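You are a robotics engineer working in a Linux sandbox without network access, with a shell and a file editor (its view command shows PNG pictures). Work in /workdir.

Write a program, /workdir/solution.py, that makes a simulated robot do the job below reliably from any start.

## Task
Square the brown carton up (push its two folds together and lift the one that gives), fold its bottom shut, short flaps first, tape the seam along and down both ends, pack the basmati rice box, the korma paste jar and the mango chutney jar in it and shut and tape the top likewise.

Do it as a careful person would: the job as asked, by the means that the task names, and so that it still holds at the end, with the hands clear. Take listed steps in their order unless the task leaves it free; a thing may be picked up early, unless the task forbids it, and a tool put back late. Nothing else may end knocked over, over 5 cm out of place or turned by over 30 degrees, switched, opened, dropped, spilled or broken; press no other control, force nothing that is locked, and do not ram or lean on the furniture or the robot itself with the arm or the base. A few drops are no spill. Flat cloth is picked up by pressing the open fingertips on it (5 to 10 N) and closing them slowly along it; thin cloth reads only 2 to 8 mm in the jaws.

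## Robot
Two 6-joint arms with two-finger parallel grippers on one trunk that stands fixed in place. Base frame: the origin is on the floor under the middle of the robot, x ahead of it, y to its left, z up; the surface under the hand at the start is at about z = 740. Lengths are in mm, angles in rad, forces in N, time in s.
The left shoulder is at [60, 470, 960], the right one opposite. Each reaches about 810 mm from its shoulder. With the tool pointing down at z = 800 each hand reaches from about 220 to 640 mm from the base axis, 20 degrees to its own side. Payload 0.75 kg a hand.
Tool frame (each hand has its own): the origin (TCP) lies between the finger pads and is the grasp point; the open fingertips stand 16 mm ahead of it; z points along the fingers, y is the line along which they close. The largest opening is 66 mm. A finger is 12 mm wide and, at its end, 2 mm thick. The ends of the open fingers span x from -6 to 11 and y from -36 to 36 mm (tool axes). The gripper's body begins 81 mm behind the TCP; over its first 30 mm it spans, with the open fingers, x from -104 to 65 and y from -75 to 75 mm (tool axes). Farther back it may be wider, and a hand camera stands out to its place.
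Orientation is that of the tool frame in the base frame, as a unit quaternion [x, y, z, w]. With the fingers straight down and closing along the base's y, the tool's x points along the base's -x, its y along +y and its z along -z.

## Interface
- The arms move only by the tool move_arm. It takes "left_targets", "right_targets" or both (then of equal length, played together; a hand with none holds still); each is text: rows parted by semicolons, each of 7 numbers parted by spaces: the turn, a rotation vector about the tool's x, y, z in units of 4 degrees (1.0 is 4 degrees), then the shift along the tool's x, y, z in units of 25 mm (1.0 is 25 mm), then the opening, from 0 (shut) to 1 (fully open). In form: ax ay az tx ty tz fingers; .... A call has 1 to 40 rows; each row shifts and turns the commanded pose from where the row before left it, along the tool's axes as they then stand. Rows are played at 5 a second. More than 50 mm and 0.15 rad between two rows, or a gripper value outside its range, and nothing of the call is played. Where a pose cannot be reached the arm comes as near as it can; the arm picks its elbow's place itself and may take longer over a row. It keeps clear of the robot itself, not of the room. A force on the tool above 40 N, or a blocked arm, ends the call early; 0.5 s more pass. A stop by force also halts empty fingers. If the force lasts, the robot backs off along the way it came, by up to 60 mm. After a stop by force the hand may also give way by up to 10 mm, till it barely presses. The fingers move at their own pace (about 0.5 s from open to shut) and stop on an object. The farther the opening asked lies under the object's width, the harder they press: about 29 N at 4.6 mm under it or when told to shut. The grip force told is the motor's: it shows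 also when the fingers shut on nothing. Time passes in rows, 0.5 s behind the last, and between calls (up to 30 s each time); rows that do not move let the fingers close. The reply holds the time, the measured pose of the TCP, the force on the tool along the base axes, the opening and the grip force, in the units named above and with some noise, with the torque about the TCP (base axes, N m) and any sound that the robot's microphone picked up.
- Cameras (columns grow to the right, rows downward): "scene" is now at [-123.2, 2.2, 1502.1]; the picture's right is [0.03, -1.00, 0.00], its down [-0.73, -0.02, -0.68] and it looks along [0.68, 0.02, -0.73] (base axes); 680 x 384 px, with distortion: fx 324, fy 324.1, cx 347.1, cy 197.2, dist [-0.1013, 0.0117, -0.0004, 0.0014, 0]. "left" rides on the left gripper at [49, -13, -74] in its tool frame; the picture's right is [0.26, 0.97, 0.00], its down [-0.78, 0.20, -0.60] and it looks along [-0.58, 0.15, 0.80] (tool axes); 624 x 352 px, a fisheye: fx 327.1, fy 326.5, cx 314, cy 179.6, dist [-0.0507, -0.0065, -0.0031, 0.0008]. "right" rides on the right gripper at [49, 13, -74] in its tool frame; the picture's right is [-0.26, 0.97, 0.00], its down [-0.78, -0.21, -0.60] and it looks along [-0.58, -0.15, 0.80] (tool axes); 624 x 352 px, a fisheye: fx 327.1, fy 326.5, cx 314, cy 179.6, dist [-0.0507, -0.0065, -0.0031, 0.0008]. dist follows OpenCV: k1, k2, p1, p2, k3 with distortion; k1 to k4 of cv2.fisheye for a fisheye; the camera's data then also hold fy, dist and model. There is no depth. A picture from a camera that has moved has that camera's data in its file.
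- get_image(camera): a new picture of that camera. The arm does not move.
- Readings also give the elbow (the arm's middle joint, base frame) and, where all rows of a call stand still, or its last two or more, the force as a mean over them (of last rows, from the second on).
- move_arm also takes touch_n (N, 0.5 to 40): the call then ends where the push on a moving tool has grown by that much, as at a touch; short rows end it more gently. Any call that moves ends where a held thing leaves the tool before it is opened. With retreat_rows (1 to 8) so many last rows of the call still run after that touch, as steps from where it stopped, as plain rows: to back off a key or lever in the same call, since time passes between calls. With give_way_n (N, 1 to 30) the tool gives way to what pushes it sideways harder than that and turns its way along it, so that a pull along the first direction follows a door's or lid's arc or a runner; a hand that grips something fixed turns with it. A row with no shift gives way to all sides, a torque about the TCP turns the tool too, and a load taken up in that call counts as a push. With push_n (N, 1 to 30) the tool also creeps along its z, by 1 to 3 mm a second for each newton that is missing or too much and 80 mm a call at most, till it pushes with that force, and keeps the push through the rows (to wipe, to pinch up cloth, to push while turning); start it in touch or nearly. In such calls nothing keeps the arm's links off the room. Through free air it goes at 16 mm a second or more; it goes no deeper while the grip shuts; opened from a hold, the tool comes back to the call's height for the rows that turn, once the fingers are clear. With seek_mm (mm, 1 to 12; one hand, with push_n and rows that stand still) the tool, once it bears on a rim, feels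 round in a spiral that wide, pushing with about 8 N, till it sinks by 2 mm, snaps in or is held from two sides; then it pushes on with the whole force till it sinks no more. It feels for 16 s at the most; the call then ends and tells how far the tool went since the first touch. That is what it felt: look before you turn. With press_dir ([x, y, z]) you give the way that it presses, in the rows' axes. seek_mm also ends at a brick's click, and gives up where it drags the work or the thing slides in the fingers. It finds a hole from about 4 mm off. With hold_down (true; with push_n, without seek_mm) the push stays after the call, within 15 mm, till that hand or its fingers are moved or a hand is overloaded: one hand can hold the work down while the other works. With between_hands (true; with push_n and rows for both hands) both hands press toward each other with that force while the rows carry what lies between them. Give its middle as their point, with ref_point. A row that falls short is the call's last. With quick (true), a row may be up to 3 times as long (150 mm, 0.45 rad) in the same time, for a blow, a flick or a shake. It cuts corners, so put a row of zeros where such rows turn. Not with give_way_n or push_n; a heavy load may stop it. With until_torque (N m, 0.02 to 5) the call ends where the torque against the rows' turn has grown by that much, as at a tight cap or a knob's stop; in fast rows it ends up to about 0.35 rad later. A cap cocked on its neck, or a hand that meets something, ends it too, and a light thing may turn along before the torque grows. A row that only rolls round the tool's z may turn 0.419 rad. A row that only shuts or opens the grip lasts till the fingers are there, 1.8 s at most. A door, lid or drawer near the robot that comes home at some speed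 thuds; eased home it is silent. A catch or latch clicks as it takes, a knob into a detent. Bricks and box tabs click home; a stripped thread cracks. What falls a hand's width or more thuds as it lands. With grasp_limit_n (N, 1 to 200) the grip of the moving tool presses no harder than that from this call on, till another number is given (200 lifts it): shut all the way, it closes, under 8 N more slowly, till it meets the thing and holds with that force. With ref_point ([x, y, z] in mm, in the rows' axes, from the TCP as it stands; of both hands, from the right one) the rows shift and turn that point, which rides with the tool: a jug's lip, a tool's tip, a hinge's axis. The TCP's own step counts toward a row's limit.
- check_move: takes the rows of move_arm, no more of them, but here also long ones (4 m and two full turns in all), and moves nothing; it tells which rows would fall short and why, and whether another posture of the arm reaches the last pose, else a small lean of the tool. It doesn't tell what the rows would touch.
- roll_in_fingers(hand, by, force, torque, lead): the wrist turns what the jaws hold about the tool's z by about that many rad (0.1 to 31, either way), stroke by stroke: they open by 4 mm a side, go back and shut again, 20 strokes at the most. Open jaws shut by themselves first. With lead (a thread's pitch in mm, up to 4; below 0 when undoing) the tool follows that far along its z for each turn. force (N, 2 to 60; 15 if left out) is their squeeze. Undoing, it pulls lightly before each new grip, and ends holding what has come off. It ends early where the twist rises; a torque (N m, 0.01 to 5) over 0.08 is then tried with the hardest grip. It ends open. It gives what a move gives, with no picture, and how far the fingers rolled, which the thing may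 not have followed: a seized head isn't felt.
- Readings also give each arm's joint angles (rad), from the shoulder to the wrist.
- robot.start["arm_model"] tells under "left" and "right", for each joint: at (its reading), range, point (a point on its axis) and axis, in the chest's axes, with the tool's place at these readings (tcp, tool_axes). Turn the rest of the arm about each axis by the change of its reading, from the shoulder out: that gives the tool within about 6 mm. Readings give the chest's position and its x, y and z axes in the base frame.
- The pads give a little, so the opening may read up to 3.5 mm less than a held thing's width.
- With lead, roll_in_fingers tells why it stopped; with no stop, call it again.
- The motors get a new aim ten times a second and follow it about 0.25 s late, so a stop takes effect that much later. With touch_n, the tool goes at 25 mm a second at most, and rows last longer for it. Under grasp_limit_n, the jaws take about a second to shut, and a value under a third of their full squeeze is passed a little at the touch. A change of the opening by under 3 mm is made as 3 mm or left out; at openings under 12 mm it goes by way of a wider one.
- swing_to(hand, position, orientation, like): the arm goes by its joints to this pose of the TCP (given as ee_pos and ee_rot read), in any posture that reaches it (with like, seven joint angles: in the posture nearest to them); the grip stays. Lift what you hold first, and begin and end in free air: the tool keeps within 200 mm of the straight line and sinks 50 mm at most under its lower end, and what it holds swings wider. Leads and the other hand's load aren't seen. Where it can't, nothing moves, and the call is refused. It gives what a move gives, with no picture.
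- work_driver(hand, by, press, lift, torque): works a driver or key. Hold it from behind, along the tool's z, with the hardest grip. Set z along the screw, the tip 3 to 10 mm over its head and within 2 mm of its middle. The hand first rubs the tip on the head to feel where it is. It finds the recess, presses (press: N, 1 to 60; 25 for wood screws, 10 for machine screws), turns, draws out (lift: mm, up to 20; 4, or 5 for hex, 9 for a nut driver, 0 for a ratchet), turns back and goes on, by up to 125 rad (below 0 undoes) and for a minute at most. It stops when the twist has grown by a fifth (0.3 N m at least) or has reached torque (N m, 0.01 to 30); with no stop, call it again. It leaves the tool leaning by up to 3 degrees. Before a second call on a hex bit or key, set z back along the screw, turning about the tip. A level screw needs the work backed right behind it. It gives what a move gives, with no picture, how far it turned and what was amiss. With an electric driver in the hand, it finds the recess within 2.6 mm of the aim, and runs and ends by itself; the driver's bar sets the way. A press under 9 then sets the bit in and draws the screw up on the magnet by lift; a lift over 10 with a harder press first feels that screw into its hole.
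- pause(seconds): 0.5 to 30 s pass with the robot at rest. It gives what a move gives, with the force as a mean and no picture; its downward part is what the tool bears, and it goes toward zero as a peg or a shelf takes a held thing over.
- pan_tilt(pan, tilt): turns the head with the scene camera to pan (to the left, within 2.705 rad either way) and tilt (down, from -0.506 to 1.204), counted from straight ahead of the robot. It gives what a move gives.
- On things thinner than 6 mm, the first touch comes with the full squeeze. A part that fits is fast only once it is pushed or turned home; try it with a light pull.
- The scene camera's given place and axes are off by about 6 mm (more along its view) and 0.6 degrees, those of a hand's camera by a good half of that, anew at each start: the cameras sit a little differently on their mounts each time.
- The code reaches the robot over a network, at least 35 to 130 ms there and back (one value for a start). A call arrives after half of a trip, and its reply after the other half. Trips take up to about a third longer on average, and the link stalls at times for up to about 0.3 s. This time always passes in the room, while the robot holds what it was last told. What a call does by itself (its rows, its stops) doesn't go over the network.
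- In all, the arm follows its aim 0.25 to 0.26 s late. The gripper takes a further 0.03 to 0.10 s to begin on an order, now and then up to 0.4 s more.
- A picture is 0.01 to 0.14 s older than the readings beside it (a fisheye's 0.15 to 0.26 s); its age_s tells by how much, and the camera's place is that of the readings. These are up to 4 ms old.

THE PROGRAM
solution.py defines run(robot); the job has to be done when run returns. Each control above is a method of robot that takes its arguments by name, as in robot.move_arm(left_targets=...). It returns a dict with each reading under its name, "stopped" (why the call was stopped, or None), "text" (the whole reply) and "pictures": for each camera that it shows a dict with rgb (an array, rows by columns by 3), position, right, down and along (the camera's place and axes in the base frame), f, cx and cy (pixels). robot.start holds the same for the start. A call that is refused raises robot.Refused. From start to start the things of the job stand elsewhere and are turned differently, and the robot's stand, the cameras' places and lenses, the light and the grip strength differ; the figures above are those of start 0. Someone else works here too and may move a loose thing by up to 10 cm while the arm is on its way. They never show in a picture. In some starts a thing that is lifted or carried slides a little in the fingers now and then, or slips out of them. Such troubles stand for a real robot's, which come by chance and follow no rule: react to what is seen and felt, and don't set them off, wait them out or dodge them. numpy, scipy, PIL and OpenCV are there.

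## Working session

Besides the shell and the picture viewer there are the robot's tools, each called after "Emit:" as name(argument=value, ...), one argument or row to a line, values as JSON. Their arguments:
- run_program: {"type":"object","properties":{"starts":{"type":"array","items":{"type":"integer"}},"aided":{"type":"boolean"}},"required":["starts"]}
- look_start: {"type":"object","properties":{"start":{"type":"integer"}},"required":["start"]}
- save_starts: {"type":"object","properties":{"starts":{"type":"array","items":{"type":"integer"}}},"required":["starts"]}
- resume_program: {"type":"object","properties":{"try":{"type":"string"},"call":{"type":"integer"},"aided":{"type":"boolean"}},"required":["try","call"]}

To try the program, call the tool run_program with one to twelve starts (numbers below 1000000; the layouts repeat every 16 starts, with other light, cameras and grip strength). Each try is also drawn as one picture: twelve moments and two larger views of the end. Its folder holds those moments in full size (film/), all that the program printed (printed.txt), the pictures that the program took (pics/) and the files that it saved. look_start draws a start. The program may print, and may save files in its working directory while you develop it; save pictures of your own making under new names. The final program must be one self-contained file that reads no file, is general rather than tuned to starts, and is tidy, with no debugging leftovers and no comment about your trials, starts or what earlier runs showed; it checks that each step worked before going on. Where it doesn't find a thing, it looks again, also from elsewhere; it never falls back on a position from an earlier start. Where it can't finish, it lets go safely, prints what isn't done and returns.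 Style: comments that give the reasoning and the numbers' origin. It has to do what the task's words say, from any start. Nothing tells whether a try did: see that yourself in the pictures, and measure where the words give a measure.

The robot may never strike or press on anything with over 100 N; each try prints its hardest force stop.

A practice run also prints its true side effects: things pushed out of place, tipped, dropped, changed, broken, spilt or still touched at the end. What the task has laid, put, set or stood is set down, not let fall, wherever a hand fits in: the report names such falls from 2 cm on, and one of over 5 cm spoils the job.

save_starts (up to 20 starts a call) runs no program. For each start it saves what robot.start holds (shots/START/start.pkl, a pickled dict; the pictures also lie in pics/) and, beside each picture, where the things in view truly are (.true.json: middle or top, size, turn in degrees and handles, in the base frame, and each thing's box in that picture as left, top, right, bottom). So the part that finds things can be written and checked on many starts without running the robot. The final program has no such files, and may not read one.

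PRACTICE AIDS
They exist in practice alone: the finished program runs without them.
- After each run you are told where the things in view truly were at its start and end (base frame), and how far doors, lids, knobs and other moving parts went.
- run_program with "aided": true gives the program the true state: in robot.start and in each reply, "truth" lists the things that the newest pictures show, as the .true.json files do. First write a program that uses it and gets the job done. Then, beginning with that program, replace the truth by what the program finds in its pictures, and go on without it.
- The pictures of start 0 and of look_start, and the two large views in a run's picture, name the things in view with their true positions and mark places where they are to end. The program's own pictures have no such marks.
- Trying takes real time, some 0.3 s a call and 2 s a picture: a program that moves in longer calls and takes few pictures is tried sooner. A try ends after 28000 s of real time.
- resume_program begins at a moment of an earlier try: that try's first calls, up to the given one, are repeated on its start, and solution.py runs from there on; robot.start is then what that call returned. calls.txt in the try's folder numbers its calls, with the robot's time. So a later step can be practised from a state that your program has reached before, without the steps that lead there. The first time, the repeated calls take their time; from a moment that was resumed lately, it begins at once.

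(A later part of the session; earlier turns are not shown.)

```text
truly, at the start (base frame, mm): brown carton middle [445.0, -105.0, 742.0], turned -90.0 degrees; basmati rice box middle [484.0, 146.0, 773.0], turned 132.0 degrees; brown carton inside top [400.0, -105.0, 818.0], turned -90.0 degrees; korma paste jar middle [313.0, 103.0, 773.0], turned 172.0 degrees; mango chutney jar middle [619.0, 138.0, 773.0], turned -79.0 degrees; lid middle [313.0, 103.0, 802.0], turned 172.0 degrees; brown carton left bottom flap middle [360.0, -70.0, 748.0], turned to 0.0 degrees (shut 90.0, open 0.0); brown carton front bottom flap middle [356.0, -105.0, 742.0], turned to 0.0 degrees (shut 90.0, open 0.0); brown carton back bottom flap middle [356.0, -255.0, 751.0], turned to 0.0 degrees (shut 90.0, open 0.0); brown carton left wall middle [445.0, -70.0, 748.0], turned to 2.0 degrees (shut 90.0, open 0.0); brown carton back wall middle [445.0, -255.0, 751.0], turned to 178.0 degrees (shut 90.0, open 0.0); brown carton left top flap middle [530.0, -70.0, 748.0], turned to 0.0 degrees (shut 90.0, open 0.0); brown carton front top flap middle [534.0, -105.0, 742.0], turned to 0.0 degrees (shut 90.0, open 0.0); gold star middle [445.0, 345.0, 777.0], turned -90.0 degrees; brown carton back top flap middle [534.0, -255.0, 751.0], turned to 0.0 degrees (shut 90.0, open 0.0); lid middle [619.0, 138.0, 802.0], turned -79.0 degrees
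truly, at the end (base frame, mm): brown carton middle [394.0, 14.0, 792.0], turned -31.0 degrees; wooden bead middle [380.0, 468.0, 752.0], turned 90.0 degrees; wooden bead middle [380.0, 530.0, 752.0], turned 90.0 degrees; wooden bead middle [380.0, 406.0, 752.0], turned 90.0 degrees; wooden bead middle [442.0, 499.0, 752.0], turned 90.0 degrees; wooden bead middle [442.0, 437.0, 752.0], turned 90.0 degrees; red tape gun middle [463.0, -521.0, 769.0], turned 9.0 degrees; gold star middle [445.0, 345.0, 777.0], turned -90.0 degrees; white candle middle [532.0, 463.0, 773.0], turned 90.0 degrees; red candle middle [532.0, 508.0, 773.0], turned 90.0 degrees; white candle middle [532.0, 418.0, 773.0], turned 90.0 degrees; red candle middle [532.0, 373.0, 773.0], turned 90.0 degrees; red candle middle [577.0, 463.0, 773.0], turned 90.0 degrees; red candle middle [577.0, 508.0, 773.0], turned 90.0 degrees; white candle middle [577.0, 418.0, 773.0], turned 90.0 degrees; candle holder middle [555.0, 440.0, 748.0], turned -90.0 degrees
truly, parts that move: brown carton left bottom flap turns from 90 (shut) to 0 (open) degrees: 0 at the start, 0 to 151 on the way, 89.9 at the end; brown carton front bottom flap turns from 90 (shut) to 0 (open) degrees: 0 at the start, -0.1 to 90.5 on the way, 90 at the end; brown carton back bottom flap turns from 90 (shut) to 0 (open) degrees: 0 at the start, -2.8 to 90.5 on the way, 90 at the end; brown carton left wall turns from 90 (shut) to 0 (open) degrees: 2 at the start, 2 to 135 on the way, 88.7 at the end; brown carton back wall turns from 90 (shut) to 0 (open) degrees: 178 at the start, 45 to 178 on the way, 91.3 at the end; brown carton left top flap turns from 90 (shut) to 0 (open) degrees: 0 at the start, -72 to 109.4 on the way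, 90 at the end; brown carton front top flap turns from 90 (shut) to 0 (open) degrees: 0 at the start, -75.8 to 90.4 on the way, 90.3 at the end; brown carton back top flap turns from 90 (shut) to 0 (open) degrees: 0 at the start, -78.9 to 90.5 on the way, 90.2 at the end

start 191: the program ran to its end; ended at 1076 s after 505 calls; force stops 0; side effects: none; picture: runs/179_start191/film.png
truly, at the start (base frame, mm): brown carton middle [437.0, -145.0, 742.0], turned -89.0 degrees; basmati rice box middle [556.0, 176.0, 773.0], turned -138.0 degrees; brown carton inside top [392.0, -146.0, 818.0], turned -89.0 degrees; korma paste jar middle [387.0, 24.0, 773.0], turned 79.0 degrees; mango chutney jar middle [299.0, 35.0, 773.0], turned 11.0 degrees; lid middle [299.0, 35.0, 802.0], turned 11.0 degrees; lid middle [387.0, 24.0, 802.0], turned 79.0 degrees; brown carton left bottom flap middle [352.0, -111.0, 748.0], turned to 0.0 degrees (shut 90.0, open 0.0); brown carton front bottom flap middle [348.0, -146.0, 742.0], turned to 0.0 degrees (shut 90.0, open 0.0); gold star middle [445.0, 245.0, 777.0], turned -90.0 degrees; brown carton left wall middle [436.0, -110.0, 748.0], turned to 2.0 degrees (shut 90.0, open 0.0); brown carton back bottom flap middle [350.0, -296.0, 751.0], turned to 0.0 degrees (shut 90.0, open 0.0); wooden bead middle [380.0, 306.0, 752.0], turned 90.0 degrees; brown carton back wall middle [439.0, -295.0, 751.0], turned to 178.0 degrees (shut 90.0, open 0.0); brown carton left top flap middle [521.0, -109.0, 748.0], turned to 0.0 degrees (shut 90.0, open 0.0); brown carton front top flap middle [526.0, -144.0, 742.0], turned to 0.0 degrees (shut 90.0, open 0.0)
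truly, at the end (base frame, mm): brown carton middle [380.0, 19.0, 792.0], turned -31.0 degrees; wooden bead middle [380.0, 430.0, 752.0], turned 90.0 degrees; wooden bead middle [380.0, 368.0, 752.0], turned 90.0 degrees; wooden bead middle [442.0, 399.0, 752.0], turned 90.0 degrees; wooden bead middle [380.0, 306.0, 752.0], turned 90.0 degrees; wooden bead middle [442.0, 337.0, 752.0], turned 90.0 degrees; red candle middle [532.0, 408.0, 773.0], turned 90.0 degrees; red tree stand middle [485.0, 610.0, 855.0], turned -90.0 degrees; white candle middle [532.0, 363.0, 773.0], turned 90.0 degrees; gold star middle [445.0, 245.0, 777.0], turned -90.0 degrees; white candle middle [532.0, 318.0, 773.0], turned 90.0 degrees; red candle middle [577.0, 408.0, 773.0], turned 90.0 degrees; red candle middle [577.0, 363.0, 773.0], turned 90.0 degrees; red candle middle [532.0, 273.0, 773.0], turned 90.0 degrees; red tape gun middle [551.0, -601.0, 769.0], turned 9.0 degrees; candle holder middle [555.0, 340.0, 748.0], turned -90.0 degrees
truly, parts that move: brown carton left bottom flap turns from 90 (shut) to 0 (open) degrees: 0 at the start, 0 to 150.7 on the way, 89.7 at the end; brown carton front bottom flap turns from 90 (shut) to 0 (open) degrees: 0 at the start, -0.4 to 90.4 on the way, 90 at the end; brown carton left wall turns from 90 (shut) to 0 (open) degrees: 2 at the start, 2 to 135 on the way, 87.4 at the end; brown carton back bottom flap turns from 90 (shut) to 0 (open) degrees: 0 at the start, -3.1 to 90.4 on the way, 90 at the end; brown carton back wall turns from 90 (shut) to 0 (open) degrees: 178 at the start, 45 to 178 on the way, 92.6 at the end; brown carton left top flap turns from 90 (shut) to 0 (open) degrees: 0 at the start, -70.9 to 109.3 on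 the way, 90 at the end; brown carton front top flap turns from 90 (shut) to 0 (open) degrees: 0 at the start, -81.2 to 90.3 on the way, 90.3 at the end; brown carton back top flap turns from 90 (shut) to 0 (open) degrees: 0 at the start, -73.9 to 90.4 on the way, 90.2 at the end

start 192: the program ran to its end; ended at 1096 s after 518 calls; force stops 0; side effects: none; picture: runs/179_start192/film.png
truly, at the start (base frame, mm): basmati rice box middle [599.0, 146.0, 773.0], turned 169.0 degrees; brown carton inside top [361.0, -138.0, 818.0], turned -99.0 degrees; korma paste jar middle [384.0, 104.0, 773.0], turned -155.0 degrees; mango chutney jar middle [480.0, 38.0, 773.0], turned 110.0 degrees; brown carton back wall middle [380.0, -293.0, 751.0], turned to 178.0 degrees (shut 90.0, open 0.0); brown carton back top flap middle [468.0, -308.0, 751.0], turned to 0.0 degrees (shut 90.0, open 0.0); brown carton back bottom flap middle [293.0, -279.0, 751.0], turned to 0.0 degrees (shut 90.0, open 0.0); lid middle [384.0, 104.0, 802.0], turned -155.0 degrees; brown carton front top flap middle [492.0, -160.0, 742.0], turned to 0.0 degrees (shut 90.0, open 0.0); brown carton left wall middle [410.0, -111.0, 748.0], turned to 2.0 degrees (shut 90.0, open 0.0); brown carton left top flap middle [494.0, -124.0, 748.0], turned to 0.0 degrees (shut 90.0, open 0.0); brown carton front bottom flap middle [317.0, -131.0, 742.0], turned to 0.0 degrees (shut 90.0, open 0.0); brown carton left bottom flap middle [326.0, -97.0, 748.0], turned to 0.0 degrees (shut 90.0, open 0.0); carton leaflet middle [699.0, -169.0, 873.0], turned -84.0 degrees; lid middle [480.0, 38.0, 802.0], turned 110.0 degrees; red tape gun middle [438.0, -523.0, 769.0], turned 1.0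 degrees
truly, at the end (base frame, mm): brown carton middle [385.0, 13.0, 792.0], turned -31.0 degrees; wooden bead middle [380.0, 480.0, 752.0], turned 90.0 degrees; wooden bead middle [380.0, 418.0, 752.0], turned 90.0 degrees; wooden bead middle [380.0, 356.0, 752.0], turned 90.0 degrees; wooden bead middle [442.0, 449.0, 752.0], turned 90.0 degrees; red tape gun middle [447.0, -523.0, 769.0], turned 2.0 degrees; wooden bead middle [442.0, 387.0, 752.0], turned 90.0 degrees; gold star middle [445.0, 295.0, 777.0], turned -90.0 degrees; red candle middle [532.0, 458.0, 773.0], turned 90.0 degrees; white candle middle [532.0, 413.0, 773.0], turned 90.0 degrees; white candle middle [532.0, 368.0, 773.0], turned 90.0 degrees; red tree stand middle [485.0, 660.0, 855.0], turned -90.0 degrees; red candle middle [532.0, 323.0, 773.0], turned 90.0 degrees; red candle middle [577.0, 458.0, 773.0], turned 90.0 degrees; red candle middle [577.0, 413.0, 773.0], turned 90.0 degrees; candle holder middle [555.0, 390.0, 748.0], turned -90.0 degrees
truly, parts that move: brown carton back wall turns from 90 (shut) to 0 (open) degrees: 178 at the start, 45 to 178 on the way, 92.5 at the end; brown carton back top flap turns from 90 (shut) to 0 (open) degrees: 0 at the start, -77.3 to 90.4 on the way, 90.2 at the end; brown carton back bottom flap turns from 90 (shut) to 0 (open) degrees: 0 at the start, -2.6 to 90.6 on the way, 90 at the end; brown carton front top flap turns from 90 (shut) to 0 (open) degrees: 0 at the start, -74.3 to 90.3 on the way, 90.3 at the end; brown carton left wall turns from 90 (shut) to 0 (open) degrees: 2 at the start, 2 to 135 on the way, 87.5 at the end; brown carton left top flap turns from 90 (shut) to 0 (open) degrees: 0 at the start, -71.7 to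 107.8 on the way, 90 at the end; brown carton front bottom flap turns from 90 (shut) to 0 (open) degrees: 0 at the start, -0.4 to 90.6 on the way, 90 at the end; brown carton left bottom flap turns from 90 (shut) to 0 (open) degrees: 0 at the start, -0.8 to 151.1 on the way, 89.7 at the end
pack: the rice box is not under the hand

start 193: the program ran to its end; ended at 1106 s after 528 calls; force stops 0; side effects: none; picture: runs/179_start193/film.png
truly, at the start (base frame, mm): brown carton middle [393.0, -140.0, 742.0], turned -100.0 degrees; basmati rice box middle [548.0, 122.0, 773.0], turned -7.0 degrees; brown carton inside top [349.0, -133.0, 818.0], turned -100.0 degrees; korma paste jar middle [419.0, 52.0, 773.0], turned 98.0 degrees; mango chutney jar middle [389.0, 158.0, 773.0], turned 29.0 degrees; lid middle [389.0, 158.0, 802.0], turned 29.0 degrees; lid middle [419.0, 52.0, 802.0], turned 98.0 degrees; brown carton left bottom flap middle [315.0, -92.0, 748.0], turned to 0.0 degrees (shut 90.0, open 0.0); brown carton front bottom flap middle [305.0, -126.0, 742.0], turned to 0.0 degrees (shut 90.0, open 0.0); brown carton left wall middle [399.0, -106.0, 748.0], turned to 2.0 degrees (shut 90.0, open 0.0); brown carton back bottom flap middle [280.0, -273.0, 751.0], turned to 0.0 degrees (shut 90.0, open 0.0); brown carton back wall middle [368.0, -288.0, 751.0], turned to 178.0 degrees (shut 90.0, open 0.0); brown carton left top flap middle [482.0, -120.0, 748.0], turned to 0.0 degrees (shut 90.0, open 0.0); brown carton front top flap middle [480.0, -155.0, 742.0], turned to 0.0 degrees (shut 90.0, open 0.0); brown carton back top flap middle [456.0, -303.0, 751.0], turned to 0.0 degrees (shut 90.0, open 0.0); gold star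 middle [395.0, 345.0, 777.0], turned -90.0 degrees
truly, at the end (base frame, mm): brown carton middle [392.0, 15.0, 792.0], turned -32.0 degrees; wooden bead middle [330.0, 468.0, 752.0], turned 90.0 degrees; wooden bead middle [330.0, 530.0, 752.0], turned 90.0 degrees; wooden bead middle [330.0, 406.0, 752.0], turned 90.0 degrees; wooden bead middle [392.0, 499.0, 752.0], turned 90.0 degrees; wooden bead middle [392.0, 437.0, 752.0], turned 90.0 degrees; red tape gun middle [424.0, -511.0, 769.0], turned 10.0 degrees; gold star middle [395.0, 345.0, 777.0], turned -90.0 degrees; white candle middle [482.0, 463.0, 773.0], turned 90.0 degrees; red candle middle [482.0, 508.0, 773.0], turned 90.0 degrees; white candle middle [482.0, 418.0, 773.0], turned 90.0 degrees; red candle middle [482.0, 373.0, 773.0], turned 90.0 degrees; red candle middle [527.0, 463.0, 773.0], turned 90.0 degrees; red candle middle [527.0, 508.0, 773.0], turned 90.0 degrees; white candle middle [527.0, 418.0, 773.0], turned 90.0 degrees; candle holder middle [505.0, 440.0, 748.0], turned -90.0 degrees
truly, parts that move: brown carton left bottom flap turns from 90 (shut) to 0 (open) degrees: 0 at the start, 0 to 150.9 on the way, 89.7 at the end; brown carton front bottom flap turns from 90 (shut) to 0 (open) degrees: 0 at the start, -0.5 to 90.5 on the way, 90 at the end; brown carton left wall turns from 90 (shut) to 0 (open) degrees: 2 at the start, 2 to 135 on the way, 89.3 at the end; brown carton back bottom flap turns from 90 (shut) to 0 (open) degrees: 0 at the start, -2.9 to 90.5 on the way, 90 at the end; brown carton back wall turns from 90 (shut) to 0 (open) degrees: 178 at the start, 45 to 178 on the way, 90.7 at the end; brown carton left top flap turns from 90 (shut) to 0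 (open) degrees: 0 at the start, -74 to 109.7 on the way, 90 at the end; brown carton front top flap turns from 90 (shut) to 0 (open) degrees: 0 at the start, -75.5 to 90.4 on the way, 90.3 at the end; brown carton back top flap turns from 90 (shut) to 0 (open) degrees: 0 at the start, -77.9 to 90.7 on the way, 90.2 at the end
make_room: the rice box is not under the hand

start 194: the program ran to its end; ended at 1128 s after 518 calls; force stops 0; side effects: none; picture: runs/179_start194/film.png
truly, at the start (base frame, mm): brown carton middle [401.0, -248.0, 742.0], turned -102.0 degrees; basmati rice box middle [400.0, 42.0, 773.0], turned 103.0 degrees; brown carton inside top [357.0, -239.0, 818.0], turned -102.0 degrees; korma paste jar middle [312.0, 194.0, 773.0], turned 125.0 degrees; mango chutney jar middle [545.0, 93.0, 773.0], turned -130.0 degrees; brown carton left bottom flap middle [325.0, -196.0, 748.0], turned to 0.0 degrees (shut 90.0, open 0.0); lid middle [312.0, 194.0, 802.0], turned 125.0 degrees; brown carton left wall middle [408.0, -214.0, 748.0], turned to 2.0 degrees (shut 90.0, open 0.0); brown carton front bottom flap middle [314.0, -229.0, 742.0], turned to 0.0 degrees (shut 90.0, open 0.0); brown carton left top flap middle [491.0, -232.0, 748.0], turned to 0.0 degrees (shut 90.0, open 0.0); brown carton front top flap middle [487.0, -267.0, 742.0], turned to 0.0 degrees (shut 90.0, open 0.0); lid middle [545.0, 93.0, 802.0], turned -130.0 degrees; gold star middle [395.0, 245.0, 777.0], turned -90.0 degrees; brown carton back bottom flap middle [282.0, -376.0, 751.0], turned to 0.0 degrees (shut 90.0, open 0.0); brown carton back wall middle [369.0, -395.0, 751.0], turned to 178.0 degrees (shut 90.0, open 0.0);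 brown carton back top flap middle [456.0, -414.0, 751.0], turned to 0.0 degrees (shut 90.0, open 0.0)
truly, at the end (base frame, mm): brown carton middle [402.0, 10.0, 792.0], turned -33.0 degrees; wooden bead middle [330.0, 430.0, 752.0], turned 90.0 degrees; wooden bead middle [330.0, 368.0, 752.0], turned 90.0 degrees; wooden bead middle [392.0, 399.0, 752.0], turned 90.0 degrees; red candle middle [482.0, 408.0, 773.0], turned 90.0 degrees; wooden bead middle [392.0, 337.0, 752.0], turned 90.0 degrees; wooden bead middle [330.0, 306.0, 752.0], turned 90.0 degrees; white candle middle [482.0, 363.0, 773.0], turned 90.0 degrees; red tree stand middle [435.0, 610.0, 855.0], turned -90.0 degrees; red tape gun middle [460.0, -614.0, 769.0], turned 10.0 degrees; red candle middle [527.0, 408.0, 773.0], turned 90.0 degrees; white candle middle [482.0, 318.0, 773.0], turned 90.0 degrees; gold star middle [395.0, 244.0, 777.0], turned -90.0 degrees; red candle middle [527.0, 363.0, 773.0], turned 90.0 degrees; red candle middle [482.0, 273.0, 773.0], turned 90.0 degrees; candle holder middle [505.0, 340.0, 748.0], turned -90.0 degrees
truly, parts that move: brown carton left bottom flap turns from 90 (shut) to 0 (open) degrees: 0 at the start, 0 to 149.2 on the way, 89.9 at the end; brown carton left wall turns from 90 (shut) to 0 (open) degrees: 2 at the start, 2 to 135 on the way, 88 at the end; brown carton front bottom flap turns from 90 (shut) to 0 (open) degrees: 0 at the start, -0.3 to 90.5 on the way, 90 at the end; brown carton left top flap turns from 90 (shut) to 0 (open) degrees: 0 at the start, -72.8 to 109.9 on the way, 90 at the end; brown carton front top flap turns from 90 (shut) to 0 (open) degrees: 0 at the start, -70 to 90.3 on the way, 90.3 at the end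; brown carton back bottom flap turns from 90 (shut) to 0 (open) degrees: 0 at the start, -2.8 to 90.5 on the way, 90 at the end; brown carton back wall turns from 90 (shut) to 0 (open) degrees: 178 at the start, 45 to 178 on the way, 92 at the end; brown carton back top flap turns from 90 (shut) to 0 (open) degrees: 0 at the start, -81.4 to 90.4 on the way, 90.2 at the end
make_room: the rice box is not under the hand
tape: stopped in row 7 (right hand): the held thing left the tool; the commanded pose is now the measured one
tip_over: the carton is not between the fingertips

start 195: the program ran to its end; ended at 997 s after 455 calls; force stops 0; side effects: none; picture: runs/179_start195/film.png
truly, at the start (base frame, mm): basmati rice box middle [561.0, 149.0, 773.0], turned 129.0 degrees; brown carton inside top [400.0, -55.0, 818.0], turned -90.0 degrees; korma paste jar middle [395.0, 218.0, 773.0], turned 142.0 degrees; mango chutney jar middle [500.0, 273.0, 773.0], turned -144.0 degrees; brown carton front bottom flap middle [356.0, -55.0, 742.0], turned to 0.0 degrees (shut 90.0, open 0.0); brown carton left bottom flap middle [360.0, -20.0, 748.0], turned to 0.0 degrees (shut 90.0, open 0.0); brown carton back bottom flap middle [356.0, -205.0, 751.0], turned to 0.0 degrees (shut 90.0, open 0.0); lid middle [395.0, 218.0, 802.0], turned 142.0 degrees; brown carton left wall middle [445.0, -20.0, 748.0], turned to 2.0 degrees (shut 90.0, open 0.0); brown carton back wall middle [445.0, -205.0, 751.0], turned to 178.0 degrees (shut 90.0, open 0.0); brown carton left top flap middle [530.0, -20.0, 748.0], turned to 0.0 degrees (shut 90.0, open 0.0); brown carton front top flap middle [534.0, -55.0, 742.0], turned to 0.0 degrees (shut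 90.0, open 0.0); brown carton back top flap middle [534.0, -205.0, 751.0], turned to 0.0 degrees (shut 90.0, open 0.0); lid middle [500.0, 273.0, 802.0], turned -144.0 degrees; gold star middle [445.0, 395.0, 777.0], turned -90.0 degrees; carton leaflet middle [732.0, -130.0, 873.0], turned -90.0 degrees
truly, at the end (base frame, mm): brown carton middle [396.0, 12.0, 792.0], turned -34.0 degrees; wooden bead middle [380.0, 456.0, 752.0], turned 90.0 degrees; wooden bead middle [380.0, 518.0, 752.0], turned 90.0 degrees; gold star middle [445.0, 395.0, 777.0], turned -90.0 degrees; wooden bead middle [380.0, 580.0, 752.0], turned 90.0 degrees; wooden bead middle [442.0, 487.0, 752.0], turned 90.0 degrees; wooden bead middle [442.0, 549.0, 752.0], turned 90.0 degrees; red tape gun middle [459.0, -471.0, 769.0], turned 9.0 degrees; white candle middle [532.0, 468.0, 773.0], turned 90.0 degrees; red candle middle [532.0, 423.0, 773.0], turned 90.0 degrees; white candle middle [532.0, 513.0, 773.0], turned 90.0 degrees; red candle middle [532.0, 558.0, 773.0], turned 90.0 degrees; white candle middle [577.0, 468.0, 773.0], turned 90.0 degrees; white candle middle [577.0, 423.0, 773.0], turned 90.0 degrees; red candle middle [577.0, 513.0, 773.0], turned 90.0 degrees; candle holder middle [555.0, 490.0, 748.0], turned -90.0 degrees
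truly, parts that move: brown carton front bottom flap turns from 90 (shut) to 0 (open) degrees: 0 at the start, -0.8 to 90.3 on the way, 90 at the end; brown carton left bottom flap turns from 90 (shut) to 0 (open) degrees: 0 at the start, -0.6 to 149.9 on the way, 89.9 at the end; brown carton back bottom flap turns from 90 (shut) to 0 (open) degrees: 0 at the start, -2.7 to 90.3 on the way, 90 at the end; brown carton left wall turns from 90 (shut) to 0 (open) degrees: 2 at the start, 2 to 135 on the way, 87.4 at the end; brown carton back wall turns from 90 (shut) to 0 (open) degrees: 178 at the start, 45 to 178 on the way, 92.6 at the end; brown carton left top flap turns from 90 (shut) to 0 (open) degrees: 0 at the start, -75.3 to 110.9 on the way, 90 at the end; brown carton front top flap turns from 90 (shut) to 0 (open) degrees: 0 at the start, -74.1 to 90.3 on the way, 90.3 at the end; brown carton back top flap turns from 90 (shut) to 0 (open) degrees: 0 at the start, -76.1 to 90.4 on the way, 90.2 at the end
```

```bash
cd /workdir && ls runs | tail -12
```

```text
179_start184
179_start185
179_start186
179_start187
179_start188
179_start189
179_start190
179_start191
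179_start192
179_start193
179_start194
179_start195
```

```bash
cd /workdir && cat work/ends.py && python3 work/ends.py 179; for d in runs/179_*; do echo "== $d"; cat $d/printed.txt; done; ls runs/179_start184 runs/179_start184/film | head -40
```

```text
# ends.py run : last scene picture of the carton and the right hand's look behind it
import sys,glob,cv2,json,numpy as np
ims=[]
for d in sorted(glob.glob(f'/workdir/runs/{sys.argv[1]}_*'),key=lambda d:int(d.split('start')[1])):
    key=lambda f:int(f.split('/')[-1].split('_')[0])
    s=cv2.imread(sorted(glob.glob(d+'/pics/*_scene.png'),key=key)[-1])[160:300,280:430]
    R=[f for f in sorted(glob.glob(d+'/pics/*_right.png'),key=key) if (lambda j:j['position'][0]>480 and j['position'][1]>-300 and j['along'][0]<0)(json.load(open(f[:-4]+'.json')))]
    r=cv2.resize(cv2.imread(R[-1]),None,fx=.4,fy=.4,interpolation=cv2.INTER_AREA)[:140,40:210] if R else np.zeros((140,170,3),np.uint8)
    a=np.hstack([s,r]).copy(); cv2.putText(a,d.split('start')[1],(2,12),0,.45,(255,255,0),1); ims.append(a)
while len(ims)%4: ims.append(ims[0]*0)
cv2.imwrite('/workdir/work/a.png',np.vstack([np.hstack(ims[i:i+4]) for i in range(0,len(ims),4)]))
== runs/179_start184
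== runs/179_start185
tape: stopped in row 3 (right hand): the held thing left the tool; the commanded pose is now the measured one
== runs/179_start186
make_room: stopped in row 17 (left hand): the held thing left the tool; the commanded pose is now the measured one
== runs/179_start187
== runs/179_start188
== runs/179_start189
tape: stopped in row 7 (right hand): the held thing left the tool; the commanded pose is now the measured one
tape: stopped in row 6 (right hand): the held thing left the tool; the commanded pose is now the measured one
== runs/179_start190
== runs/179_start191
== runs/179_start192
pack: the rice box is not under the hand
== runs/179_start193
make_room: the rice box is not under the hand
== runs/179_start194
make_room: the rice box is not under the hand
tape: stopped in row 7 (right hand): the held thing left the tool; the commanded pose is now the measured one
tip_over: the carton is not between the fingertips
== runs/179_start195
runs/179_start184:
calls.txt
film
film.png
pics
printed.txt
solution.py

runs/179_start184/film:
00_0s.png
01_174s.png
02_352s.png
03_522s.png
04_604s.png
05_721s.png
06_826s.png
07_925s.png
08_947s.png
09_1002s.png
10_1090s.png
11_1098s.png
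```

View /workdir/work/a.png

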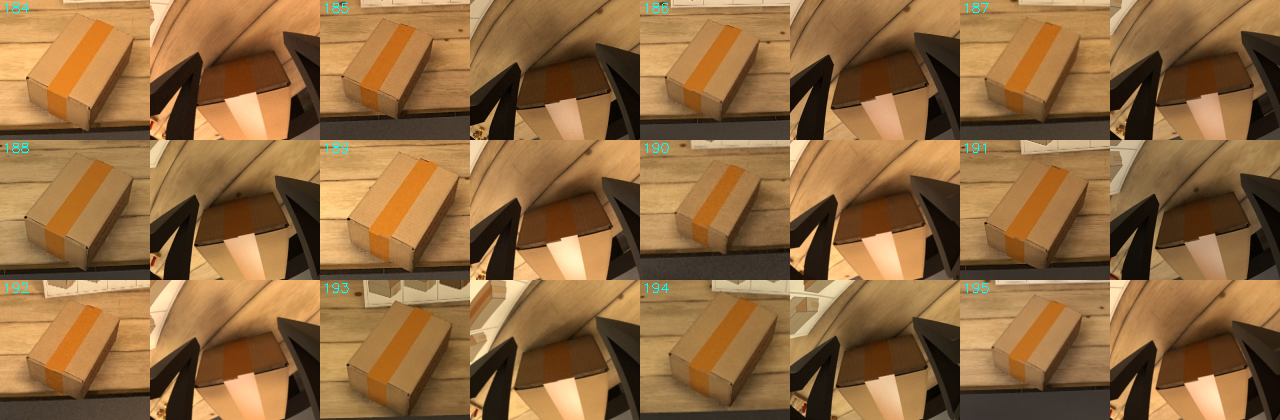

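```bash
cd /workdir && head -30 runs/179_start184/calls.txt | cut -c1-200; ls runs/179_start184/pics | wc -l; ls runs/179_start184/pics | grep scene.png | tr '\n' ' '; cat work/pp.py
```

```text
1 1.2 s pan_tilt
2 2.9 s swing_to
3 4.7 s swing_to
4 4.7 s get_image
5 5.5 s get_image
6 12.5 s move_arm
7 13.5 s pause
8 13.5 s get_image
9 13.6 s get_image
10 16.6 s move_arm
11 17.6 s pause
12 17.7 s get_image
13 17.7 s get_image
14 21.9 s move_arm
15 23.0 s pause
16 23.0 s get_image
17 23.1 s get_image
18 31.1 s move_arm
19 32.2 s pause
20 32.2 s get_image
21 32.3 s get_image
22 39.3 s move_arm
23 40.4 s pause
24 40.4 s get_image
25 40.5 s get_image
26 48.5 s move_arm
27 49.6 s pause
28 49.6 s get_image
29 49.7 s get_image
30 53.9 s move_arm
230
000_scene.png 004_scene.png 005_scene.png 049_scene.png 050_scene.png 051_scene.png 075_scene.png 076_scene.png 077_scene.png 102_scene.png 103_scene.png 104_scene.png 126_scene.png 127_scene.png 128_scene.png 131_scene.png 140_scene.png 141_scene.png 142_scene.png 146_scene.png 158_scene.png 159_scene.png 160_scene.png 163_scene.png 174_scene.png 175_scene.png 176_scene.png 179_scene.png 192_scene.png 200_scene.png 203_scene.png 216_scene.png 219_scene.png 225_scene.png 235_scene.png 244_scene.png 247_scene.png 253_scene.png 254_scene.png 255_scene.png 258_scene.png 262_scene.png 273_scene.png 281_scene.png 288_scene.png 289_scene.png 321_scene.png 322_scene.png 323_scene.png 324_scene.png 328_scene.png 331_scene.png 339_scene.png 342_scene.png 350_scene.png 358_scene.png 366_scene.png 367_scene.png 377_scene.png 389_scene.png 390_scene.png 400_scene.png 415_scene.png 416_scene.png 426_scene.png 442_scene.png 443_scene.png 446_scene.png 467_scene.png 468_scene.png 469_scene.png 472_scene.png 479_scene.png 480_scene.png 483_scene.png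 488_scene.png 498_scene.png 506_scene.png 513_scene.png 514_scene.png 544_scene.png 545_scene.png 546_scene.png 547_scene.png 548_scene.png # pp.py run_start cols scale name[:x0,y0,x1,y1] ...
import sys,glob,cv2,numpy as np
d,cols,sc=sys.argv[1],int(sys.argv[2]),float(sys.argv[3]); ims=[]
for a in sys.argv[4:]:
    n,_,box=a.partition(':'); dd=d
    if '/' in n: dd,n=n.split('/')
    f=sorted(glob.glob(f'/workdir/runs/{dd.replace("s","_start")}/pics/{n}*.png'))[0]; im=cv2.imread(f)
    if box: x0,y0,x1,y1=map(int,box.split(',')); im=im[y0:y1,x0:x1]
    im=cv2.resize(im,None,fx=sc,fy=sc,interpolation=cv2.INTER_CUBIC if sc>1 else cv2.INTER_AREA); cv2.putText(im,dd+' '+n,(2,12),0,.45,(255,255,0),1); ims.append(im)
h=max(a.shape[0] for a in ims); w=max(a.shape[1] for a in ims); M=np.zeros((h*-(-len(ims)//cols),w*cols,3),np.uint8)
for i,a in enumerate(ims): M[i//cols*h:i//cols*h+a.shape[0],i%cols*w:i%cols*w+a.shape[1]]=a
cv2.imwrite('/workdir/work/a.png',M)
```

View /workdir/runs/179_start194/film.png

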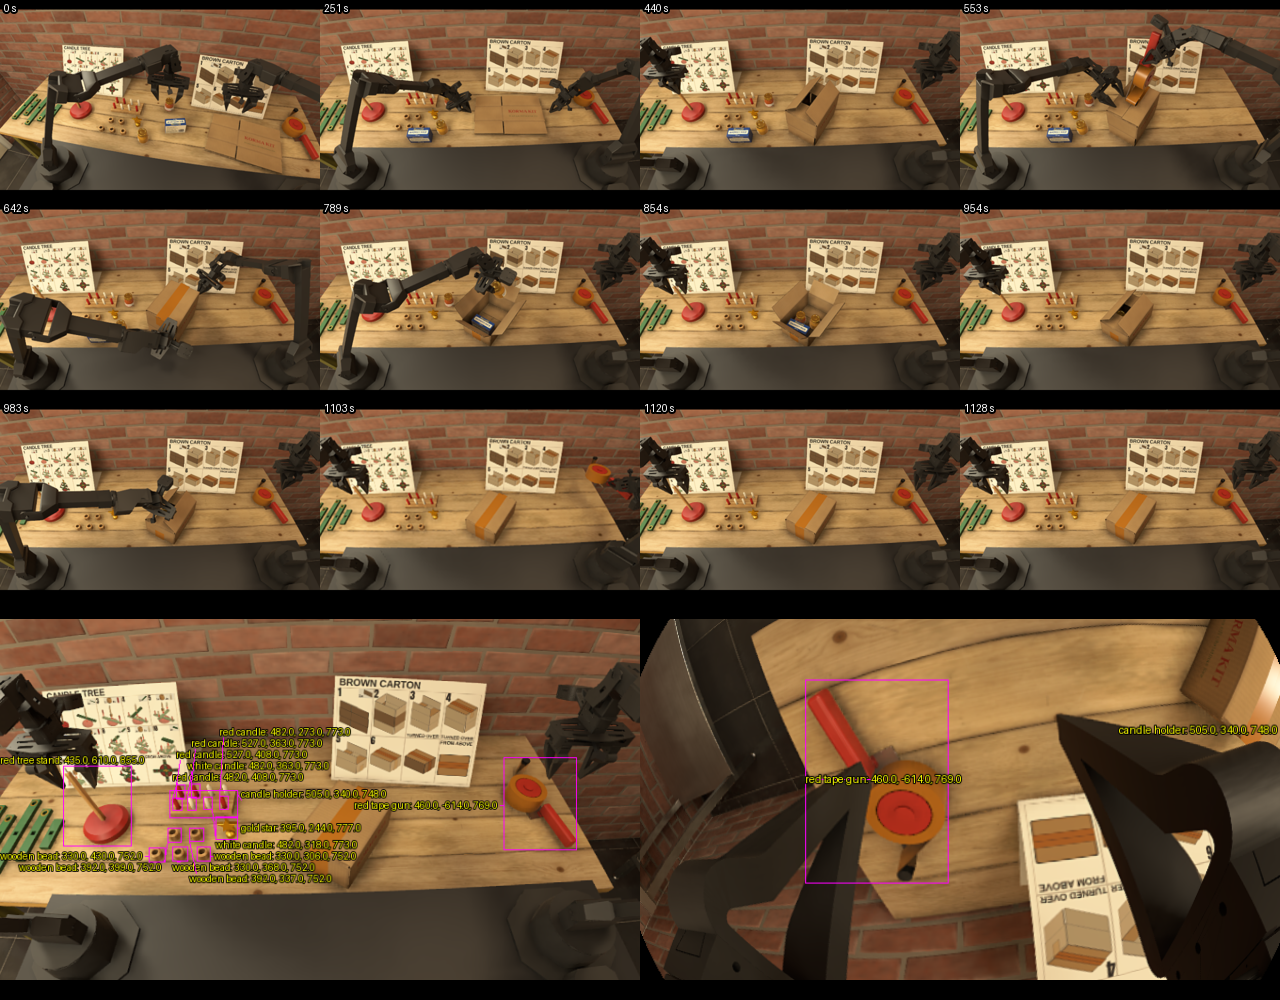

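```bash
cd /workdir && cat > work/mid.py <<'E'
# mid.py run : the carton with its bottom taped, and packed
import sys,glob,cv2,json,numpy as np
ims=[]
for d in sorted(glob.glob(f'/workdir/runs/{sys.argv[1]}_*'),key=lambda d:int(d.split('start')[1])):
    key=lambda f:int(f.split('/')[-1].split('_')[0])
    F=sorted(glob.glob(d+'/pics/*_scene.png'),key=key); C=[cv2.imread(f)[140:300,270:440] for f in F]
    H=[cv2.cvtColor(c,cv2.COLOR_BGR2HSV) for c in C]
    dark=np.array([(h[:125,:,2]<55).mean() for h in H])
    blue=np.array([((c[60:140,30:130,0].astype(int)-c[60:140,30:130,2])>8).sum() for c in C])
    sat=np.array([((h[30:150,20:150,1]>185)&(h[30:150,20:150,2]>140)&(h[30:150,20:150,0]<18)).sum() for h in H])
    n=len(F)
    P=[i for i in range(n//2,n-8) if blue[i]>25 and dark[i]<.06]
    first=P[0]
    # the packed moment: the last look with the hands away before flaps are folded in
    p=[i for i in P if blue[i]>.6*np.median(blue[P])][-1] if len(sys.argv)<3 else P[-1]
    b=max(range(n//3,first),key=lambda i:sat[i]*(dark[i]<.05))
    a=np.hstack([C[b],C[p]]).copy(); cv2.putText(a,f"{d.split('start')[1]} {key(F[b])} {key(F[p])}",(2,12),0,.45,(255,0,0),1); ims.append(a)
while len(ims)%4: ims.append(ims[0]*0)
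cv2.imwrite('/workdir/work/a.png',np.vstack([np.hstack(ims[i:i+4]) for i in range(0,len(ims),4)]))
E
python3 work/mid.py 179
```

```text
(no output)
```

View /workdir/work/a.png

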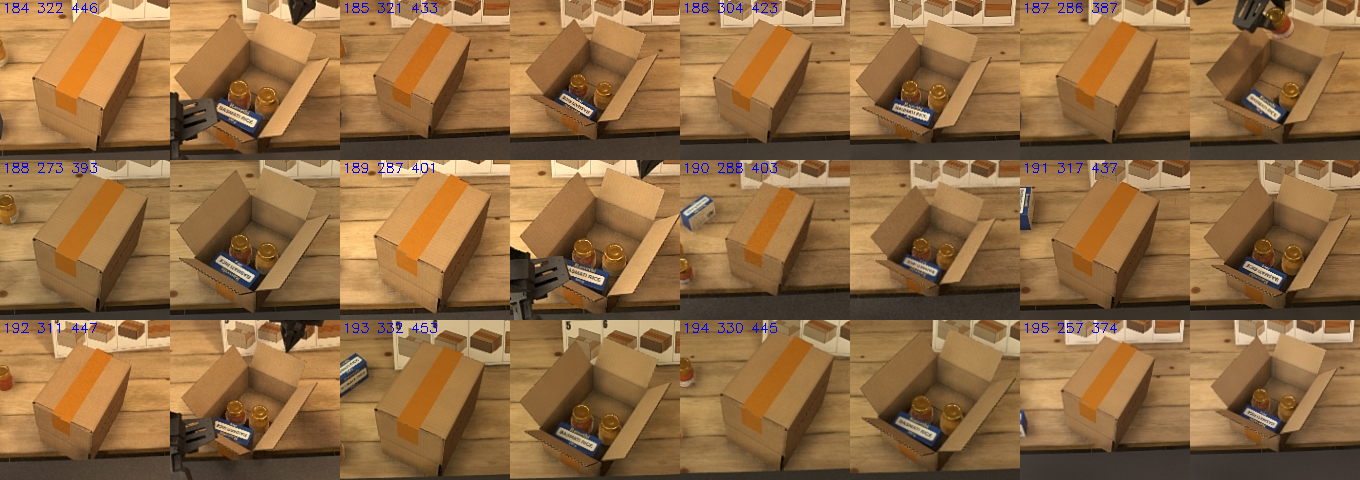

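```bash
cd /workdir && ls runs/179_start187/pics | grep scene.png | tr '\n' ' ' | tail -c 500; echo; sed -n 1,142p src/d4_eyes.py
```

```text
scene.png 285_scene.png 286_scene.png 290_scene.png 293_scene.png 301_scene.png 304_scene.png 312_scene.png 320_scene.png 328_scene.png 329_scene.png 339_scene.png 349_scene.png 350_scene.png 360_scene.png 376_scene.png 377_scene.png 387_scene.png 397_scene.png 398_scene.png 401_scene.png 423_scene.png 424_scene.png 425_scene.png 426_scene.png 429_scene.png 433_scene.png 443_scene.png 451_scene.png 459_scene.png 460_scene.png 492_scene.png 493_scene.png 494_scene.png 495_scene.png 496_scene.png 


class Eyes:
    """Takes the pictures and finds the things of the job in them."""

    def __init__(self, arms):
        self.arms, self.mounts = arms, {camera: np.zeros(6) for camera in CAMERAS}
        self.goods_view = None

    def shot(self, camera, scale=1):
        view = View(self.arms.call("get_image", camera=camera)["pictures"][camera], scale)
        return Shot(camera, view, self.arms.reading(camera) if camera in HANDS else None)

    def view(self, camera="scene", scale=1):
        shot = self.shot(camera, scale)
        shot.view.eye, shot.view.axes = true_camera(shot, self.arms.offsets, self.mounts)
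        return shot.view

    def calibrate(self, carton):
        """Hands and cameras are up to 20 mm and 6 degrees from where they are read; looks at the table take that out."""
        arms, shots = self.arms, [self.shot("scene")]
        # One hand comes in over the middle as the other goes out.
        for left, right in zip(LOOKS, LOOKS[::-1]):
            arms.swing({"left": pose_for("left", left).gripping(1), "right": pose_for("right", right * MIRROR).gripping(1)})
            arms.call("pause", seconds=0.5)
            shots += [self.shot(hand) for hand in HANDS]
        arms.offsets, self.mounts = calibration(shots, surface_with(carton.frame))
        for hand in HANDS:
            arms.put_at(hand, HOME[hand])

    def find(self, what, hand, detect, least, view=None):
        """Tries the head's camera, then the hand's own from four places, its picture shrunk to the head's scale."""
        score, found = detect(view or self.view())
        if score >= least:
            return found
        for x, y in ((300, 470), (420, 330), (300, 240), (360, 60)):
            self.arms.swing({hand: within_reach(hand, Pose(vec(x, y * SIDE[hand], 1060), DOWN, 1))})
            score, found = detect(self.view(hand, 0.5))
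            if score >= least:
                self.arms.put_at(hand, HOME[hand])
                return found
        raise Setback(f"the {what} is nowhere to be seen")

    def carton(self, expected, before, lost):
        """The carton after a step, which may have left it as before; with lost, it may be anywhere near."""
        ranges = {k: (int(min(pair)) - 16, min(int(max(pair)) + 16, 108 if k % 4 < 2 else 92))
                  for k, pair in enumerate(zip(expected.flaps, before.flaps)) if np.ptp(pair) > 15}

        def detect(view):
            edges, reach = Edges(view), (170, 44) if lost else (110, 16)
            score, carton = located(edges, expected, *reach)
            if before is not expected:
                other_score, other = located(edges, before, *reach)
                if other_score > 1.1 * score:
                    score, carton = other_score, other
            if lost and ON_SIDE in (expected.stance, before.stance):
                return score, fit_stance(edges, carton)
            if carton.stance == BOTTOM_UP and max(expected.flaps[2:]) < 25 and (lost or ranges):
                return score, fit_short_flaps(edges, carton)
            if expected.flaps == SHUT.get(carton.stance) and tape_along(view, carton) > 0.9:
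                return score, carton._replace(flaps=expected.flaps)
            if lost and ranges:
                carton = located(edges, fit_flaps(edges, carton, ranges), 0, 0)[1]
            return score, fit_flaps(edges, carton, ranges)

        # The score is in mm of edge, each worth about 0.3: even the shut carton has more than 350.
        return self.find("carton", "right", detect, 270)

    def carton_by_hands(self, guess, mm=0):
        """The carton while the hands hide part of it."""
        return located(Edges(self.view()), guess, mm, 12)[1]

    def carton_under_hand(self, hand, carton):
        """The carton's frame as that hand's own camera sees it, which is the right one to aim that hand by.

        From over the seam it sees mostly lengthwise edges, so only the offset across them is sure.
        """
        frame = carton.frame
        return Frame(frame.at(0, offset_in(self.view(hand, 0.3), carton) @ frame.w, 0), frame.psi)

    def goods(self, names, last):
        view = self.goods_view = self.view()
        return {name: self.find(name, "left", rice_in if name == RICE else lambda v: jar_in(v, name, last.get(name)), 0.5, view)
                for name in names}

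    def good_under_hand(self, name, good):
        score, seen = top_in(self.view("left"), name, good)
        if score < (0.55 if name == RICE else 0.8):
            raise Setback(f"the {name} is not under the hand")
        return seen

    def strayed_to(self, name, guess):
        seen = newly_in(self.view(), self.goods_view, name)
        return guess if seen is None else seen

    def lying(self, name, near):
        """The good if it lies on its side, else None. From anywhere but right above, a standing box looks as wide."""
        focus = vec(-63, 17, 131)    # in the tool's axes: what the camera sees between the open fingertips
        for _ in range(2):
            # At this lean the camera looks down, and the gripper's long side keeps off the trunk and the wall.
            jaws = unit(level(SHOULDER["left"] - near)) * (1 if near[0] < 420 else -1)
            axes = turn(jaws, 26) @ tool_axes(-Z, jaws)
            pose = Pose(near + (TABLE + JAR_RADIUS) * Z - axes @ focus, axes, 1)
            self.arms.swing({"left": within_reach("left", pose, pivot=focus)})
            self.arms.call("pause", seconds=0.5)
            score, good = lying_in(self.view("left", 0.5), name, near)
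            near = good.p
        # Far out, the camera looks at a slant and sees a standing jar's side, but then its lid fits better.
        standing = 0 if name == RICE else top_in(self.view("left"), name, good)[0]
        return good if score > max(0.8, standing) else None

    def room(self, name, goods):
        return room_in(self.view(), name, goods)

    def gun(self):
        return self.find("tape gun", "right", gun_in, 0.5)

    def gun_under_hand(self, gun):
        score, seen = handle_in(self.view("right"), gun)
        # Glare can hide the handle's front, a third of its outline; then the sides do if both cameras agree.
        if score < (0.5 if seen.near(gun, 18, 5) else 0.7):
            raise Setback("the tape gun is not under the hand")
        return seen

    def roller(self, guess, along):
        """The roller in the right tool's axes."""
        view, hand = self.view(), self.arms.measured("right")
        lying = hand.axes @ turn(Y, -GUN_LEAN)
        score, seen = roller_in(view, lying[:, (1, 0, 2)] * (-1, 1, -1), hand.p + hand.axes @ guess, along)
        return hand.axes.T @ (seen - hand.p) if score > 0.3 else guess

    def tape_on(self, carton):
        """The share of the seam under tape, and its lengths down both ends; the right hand looks behind the carton."""
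        view = self.view()
        if tape_along(view, carton) < 0.5:
            return 0, 0, 0
        pose = Pose(carton.frame.at(-205, -15, HINGE[carton.stance] + 60), turn(Z, carton.frame.psi + 90) @ DOWN, 1)
        self.arms.swing({"right": within_reach("right", pose)})
        behind = self.view("right", 0.3)
        behind.eye -= offset_in(behind, carton._replace(flaps=SHUT[carton.stance]))
        self.arms.put_at("right", HOME["right"])
        return tape_along(view, carton), tape_down(view, carton, 1), tape_down(behind, carton, -1)
```

```bash
cd /workdir && for s in 193 194; do echo == $s; ls runs/179_start$s/pics | grep png | sed 's/.png//; s/_scene/s/; s/_left/l/; s/_right/r/' | tr '\n' ' ' | cut -c1-520; echo; done; ls runs/179_start192/pics | grep png | sed 's/.png//; s/_scene/s/; s/_left/l/; s/_right/r/' | tr '\n' ' ' | cut -c600-1100;
```

```text
== 193
000l 000r 000s 004s 005s 009l 010r 014l 015r 019l 020r 024l 025r 029l 030r 034l 035r 039l 040r 044l 045r 049s 050s 051s 054l 074s 075s 076s 080l 099s 100s 101s 104l 110s 111s 112s 115l 118l 121s 122s 123s 126l 146s 147s 148s 151s 160s 161s 162s 166s 178s 179s 180s 183s 196s 204s 207s 225s 228s 234s 244s 253s 256s 262s 263s 264s 267s 268l 271s 274r 282s 290s 298s 299s 331s 332s 333s 334s 336r 338s 341s 349s 352s 360s 368s 376s 377s 380l 388s 398s 399s 402l 410s 425s 426s 429l 436s 452s 453s 456s 477s 478s 479s 482s 

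== 194
000l 000r 000s 004s 005s 009l 010r 014l 015r 019l 020r 024l 025r 029l 030r 034l 035r 039l 040r 044l 045r 049s 050s 051s 055l 061s 062s 063s 067l 070l 072s 073s 074s 078l 101s 102s 103s 106l 125s 126s 127s 130s 139s 140s 141s 144s 156s 157s 158s 161s 174s 182s 185s 200s 203s 209s 219s 228s 231s 237s 238s 239s 242s 243l 246s 249r 259s 260s 261s 262s 263s 266s 267l 271s 274r 282s 290s 297s 298s 329s 330s 331s 332s 334r 336s 339s 346s 349s 356s 364s 372s 373s 376l 383s 394s 395s 398l 405s 419s 420s 423l 430s 444s 445s 
```

```bash
cd /workdir && ls runs/179_start192/pics | grep png | sed 's/.png//; s/_scene/s/; s/_left/l/; s/_right/r/' | tr '\n' ' ' | cut -c380-640; python3 work/pp.py 179s193 4 1.3 101:130,150,400,300 112:130,150,400,300 179s194/051:130,150,400,300 179s194/063:130,150,400,300 179s187/398:200,150,470,300 179s194/339:200,110,470,300 179s194/346:200,110,470,300 179s194/349:200,110,470,300
```

```text
 354s 355s 358l 363s 364s 365s 368l 371l 373s 374s 377l 384s 395s 396s 399l 406s 418s 419s 422l 429s 443s 444s 447s 468s 469s 470s 473s 480s 481s 484s 485l 488s 491r 498s 506s 514s 515s 546s 547s 548s 549s 550s 552r 
```

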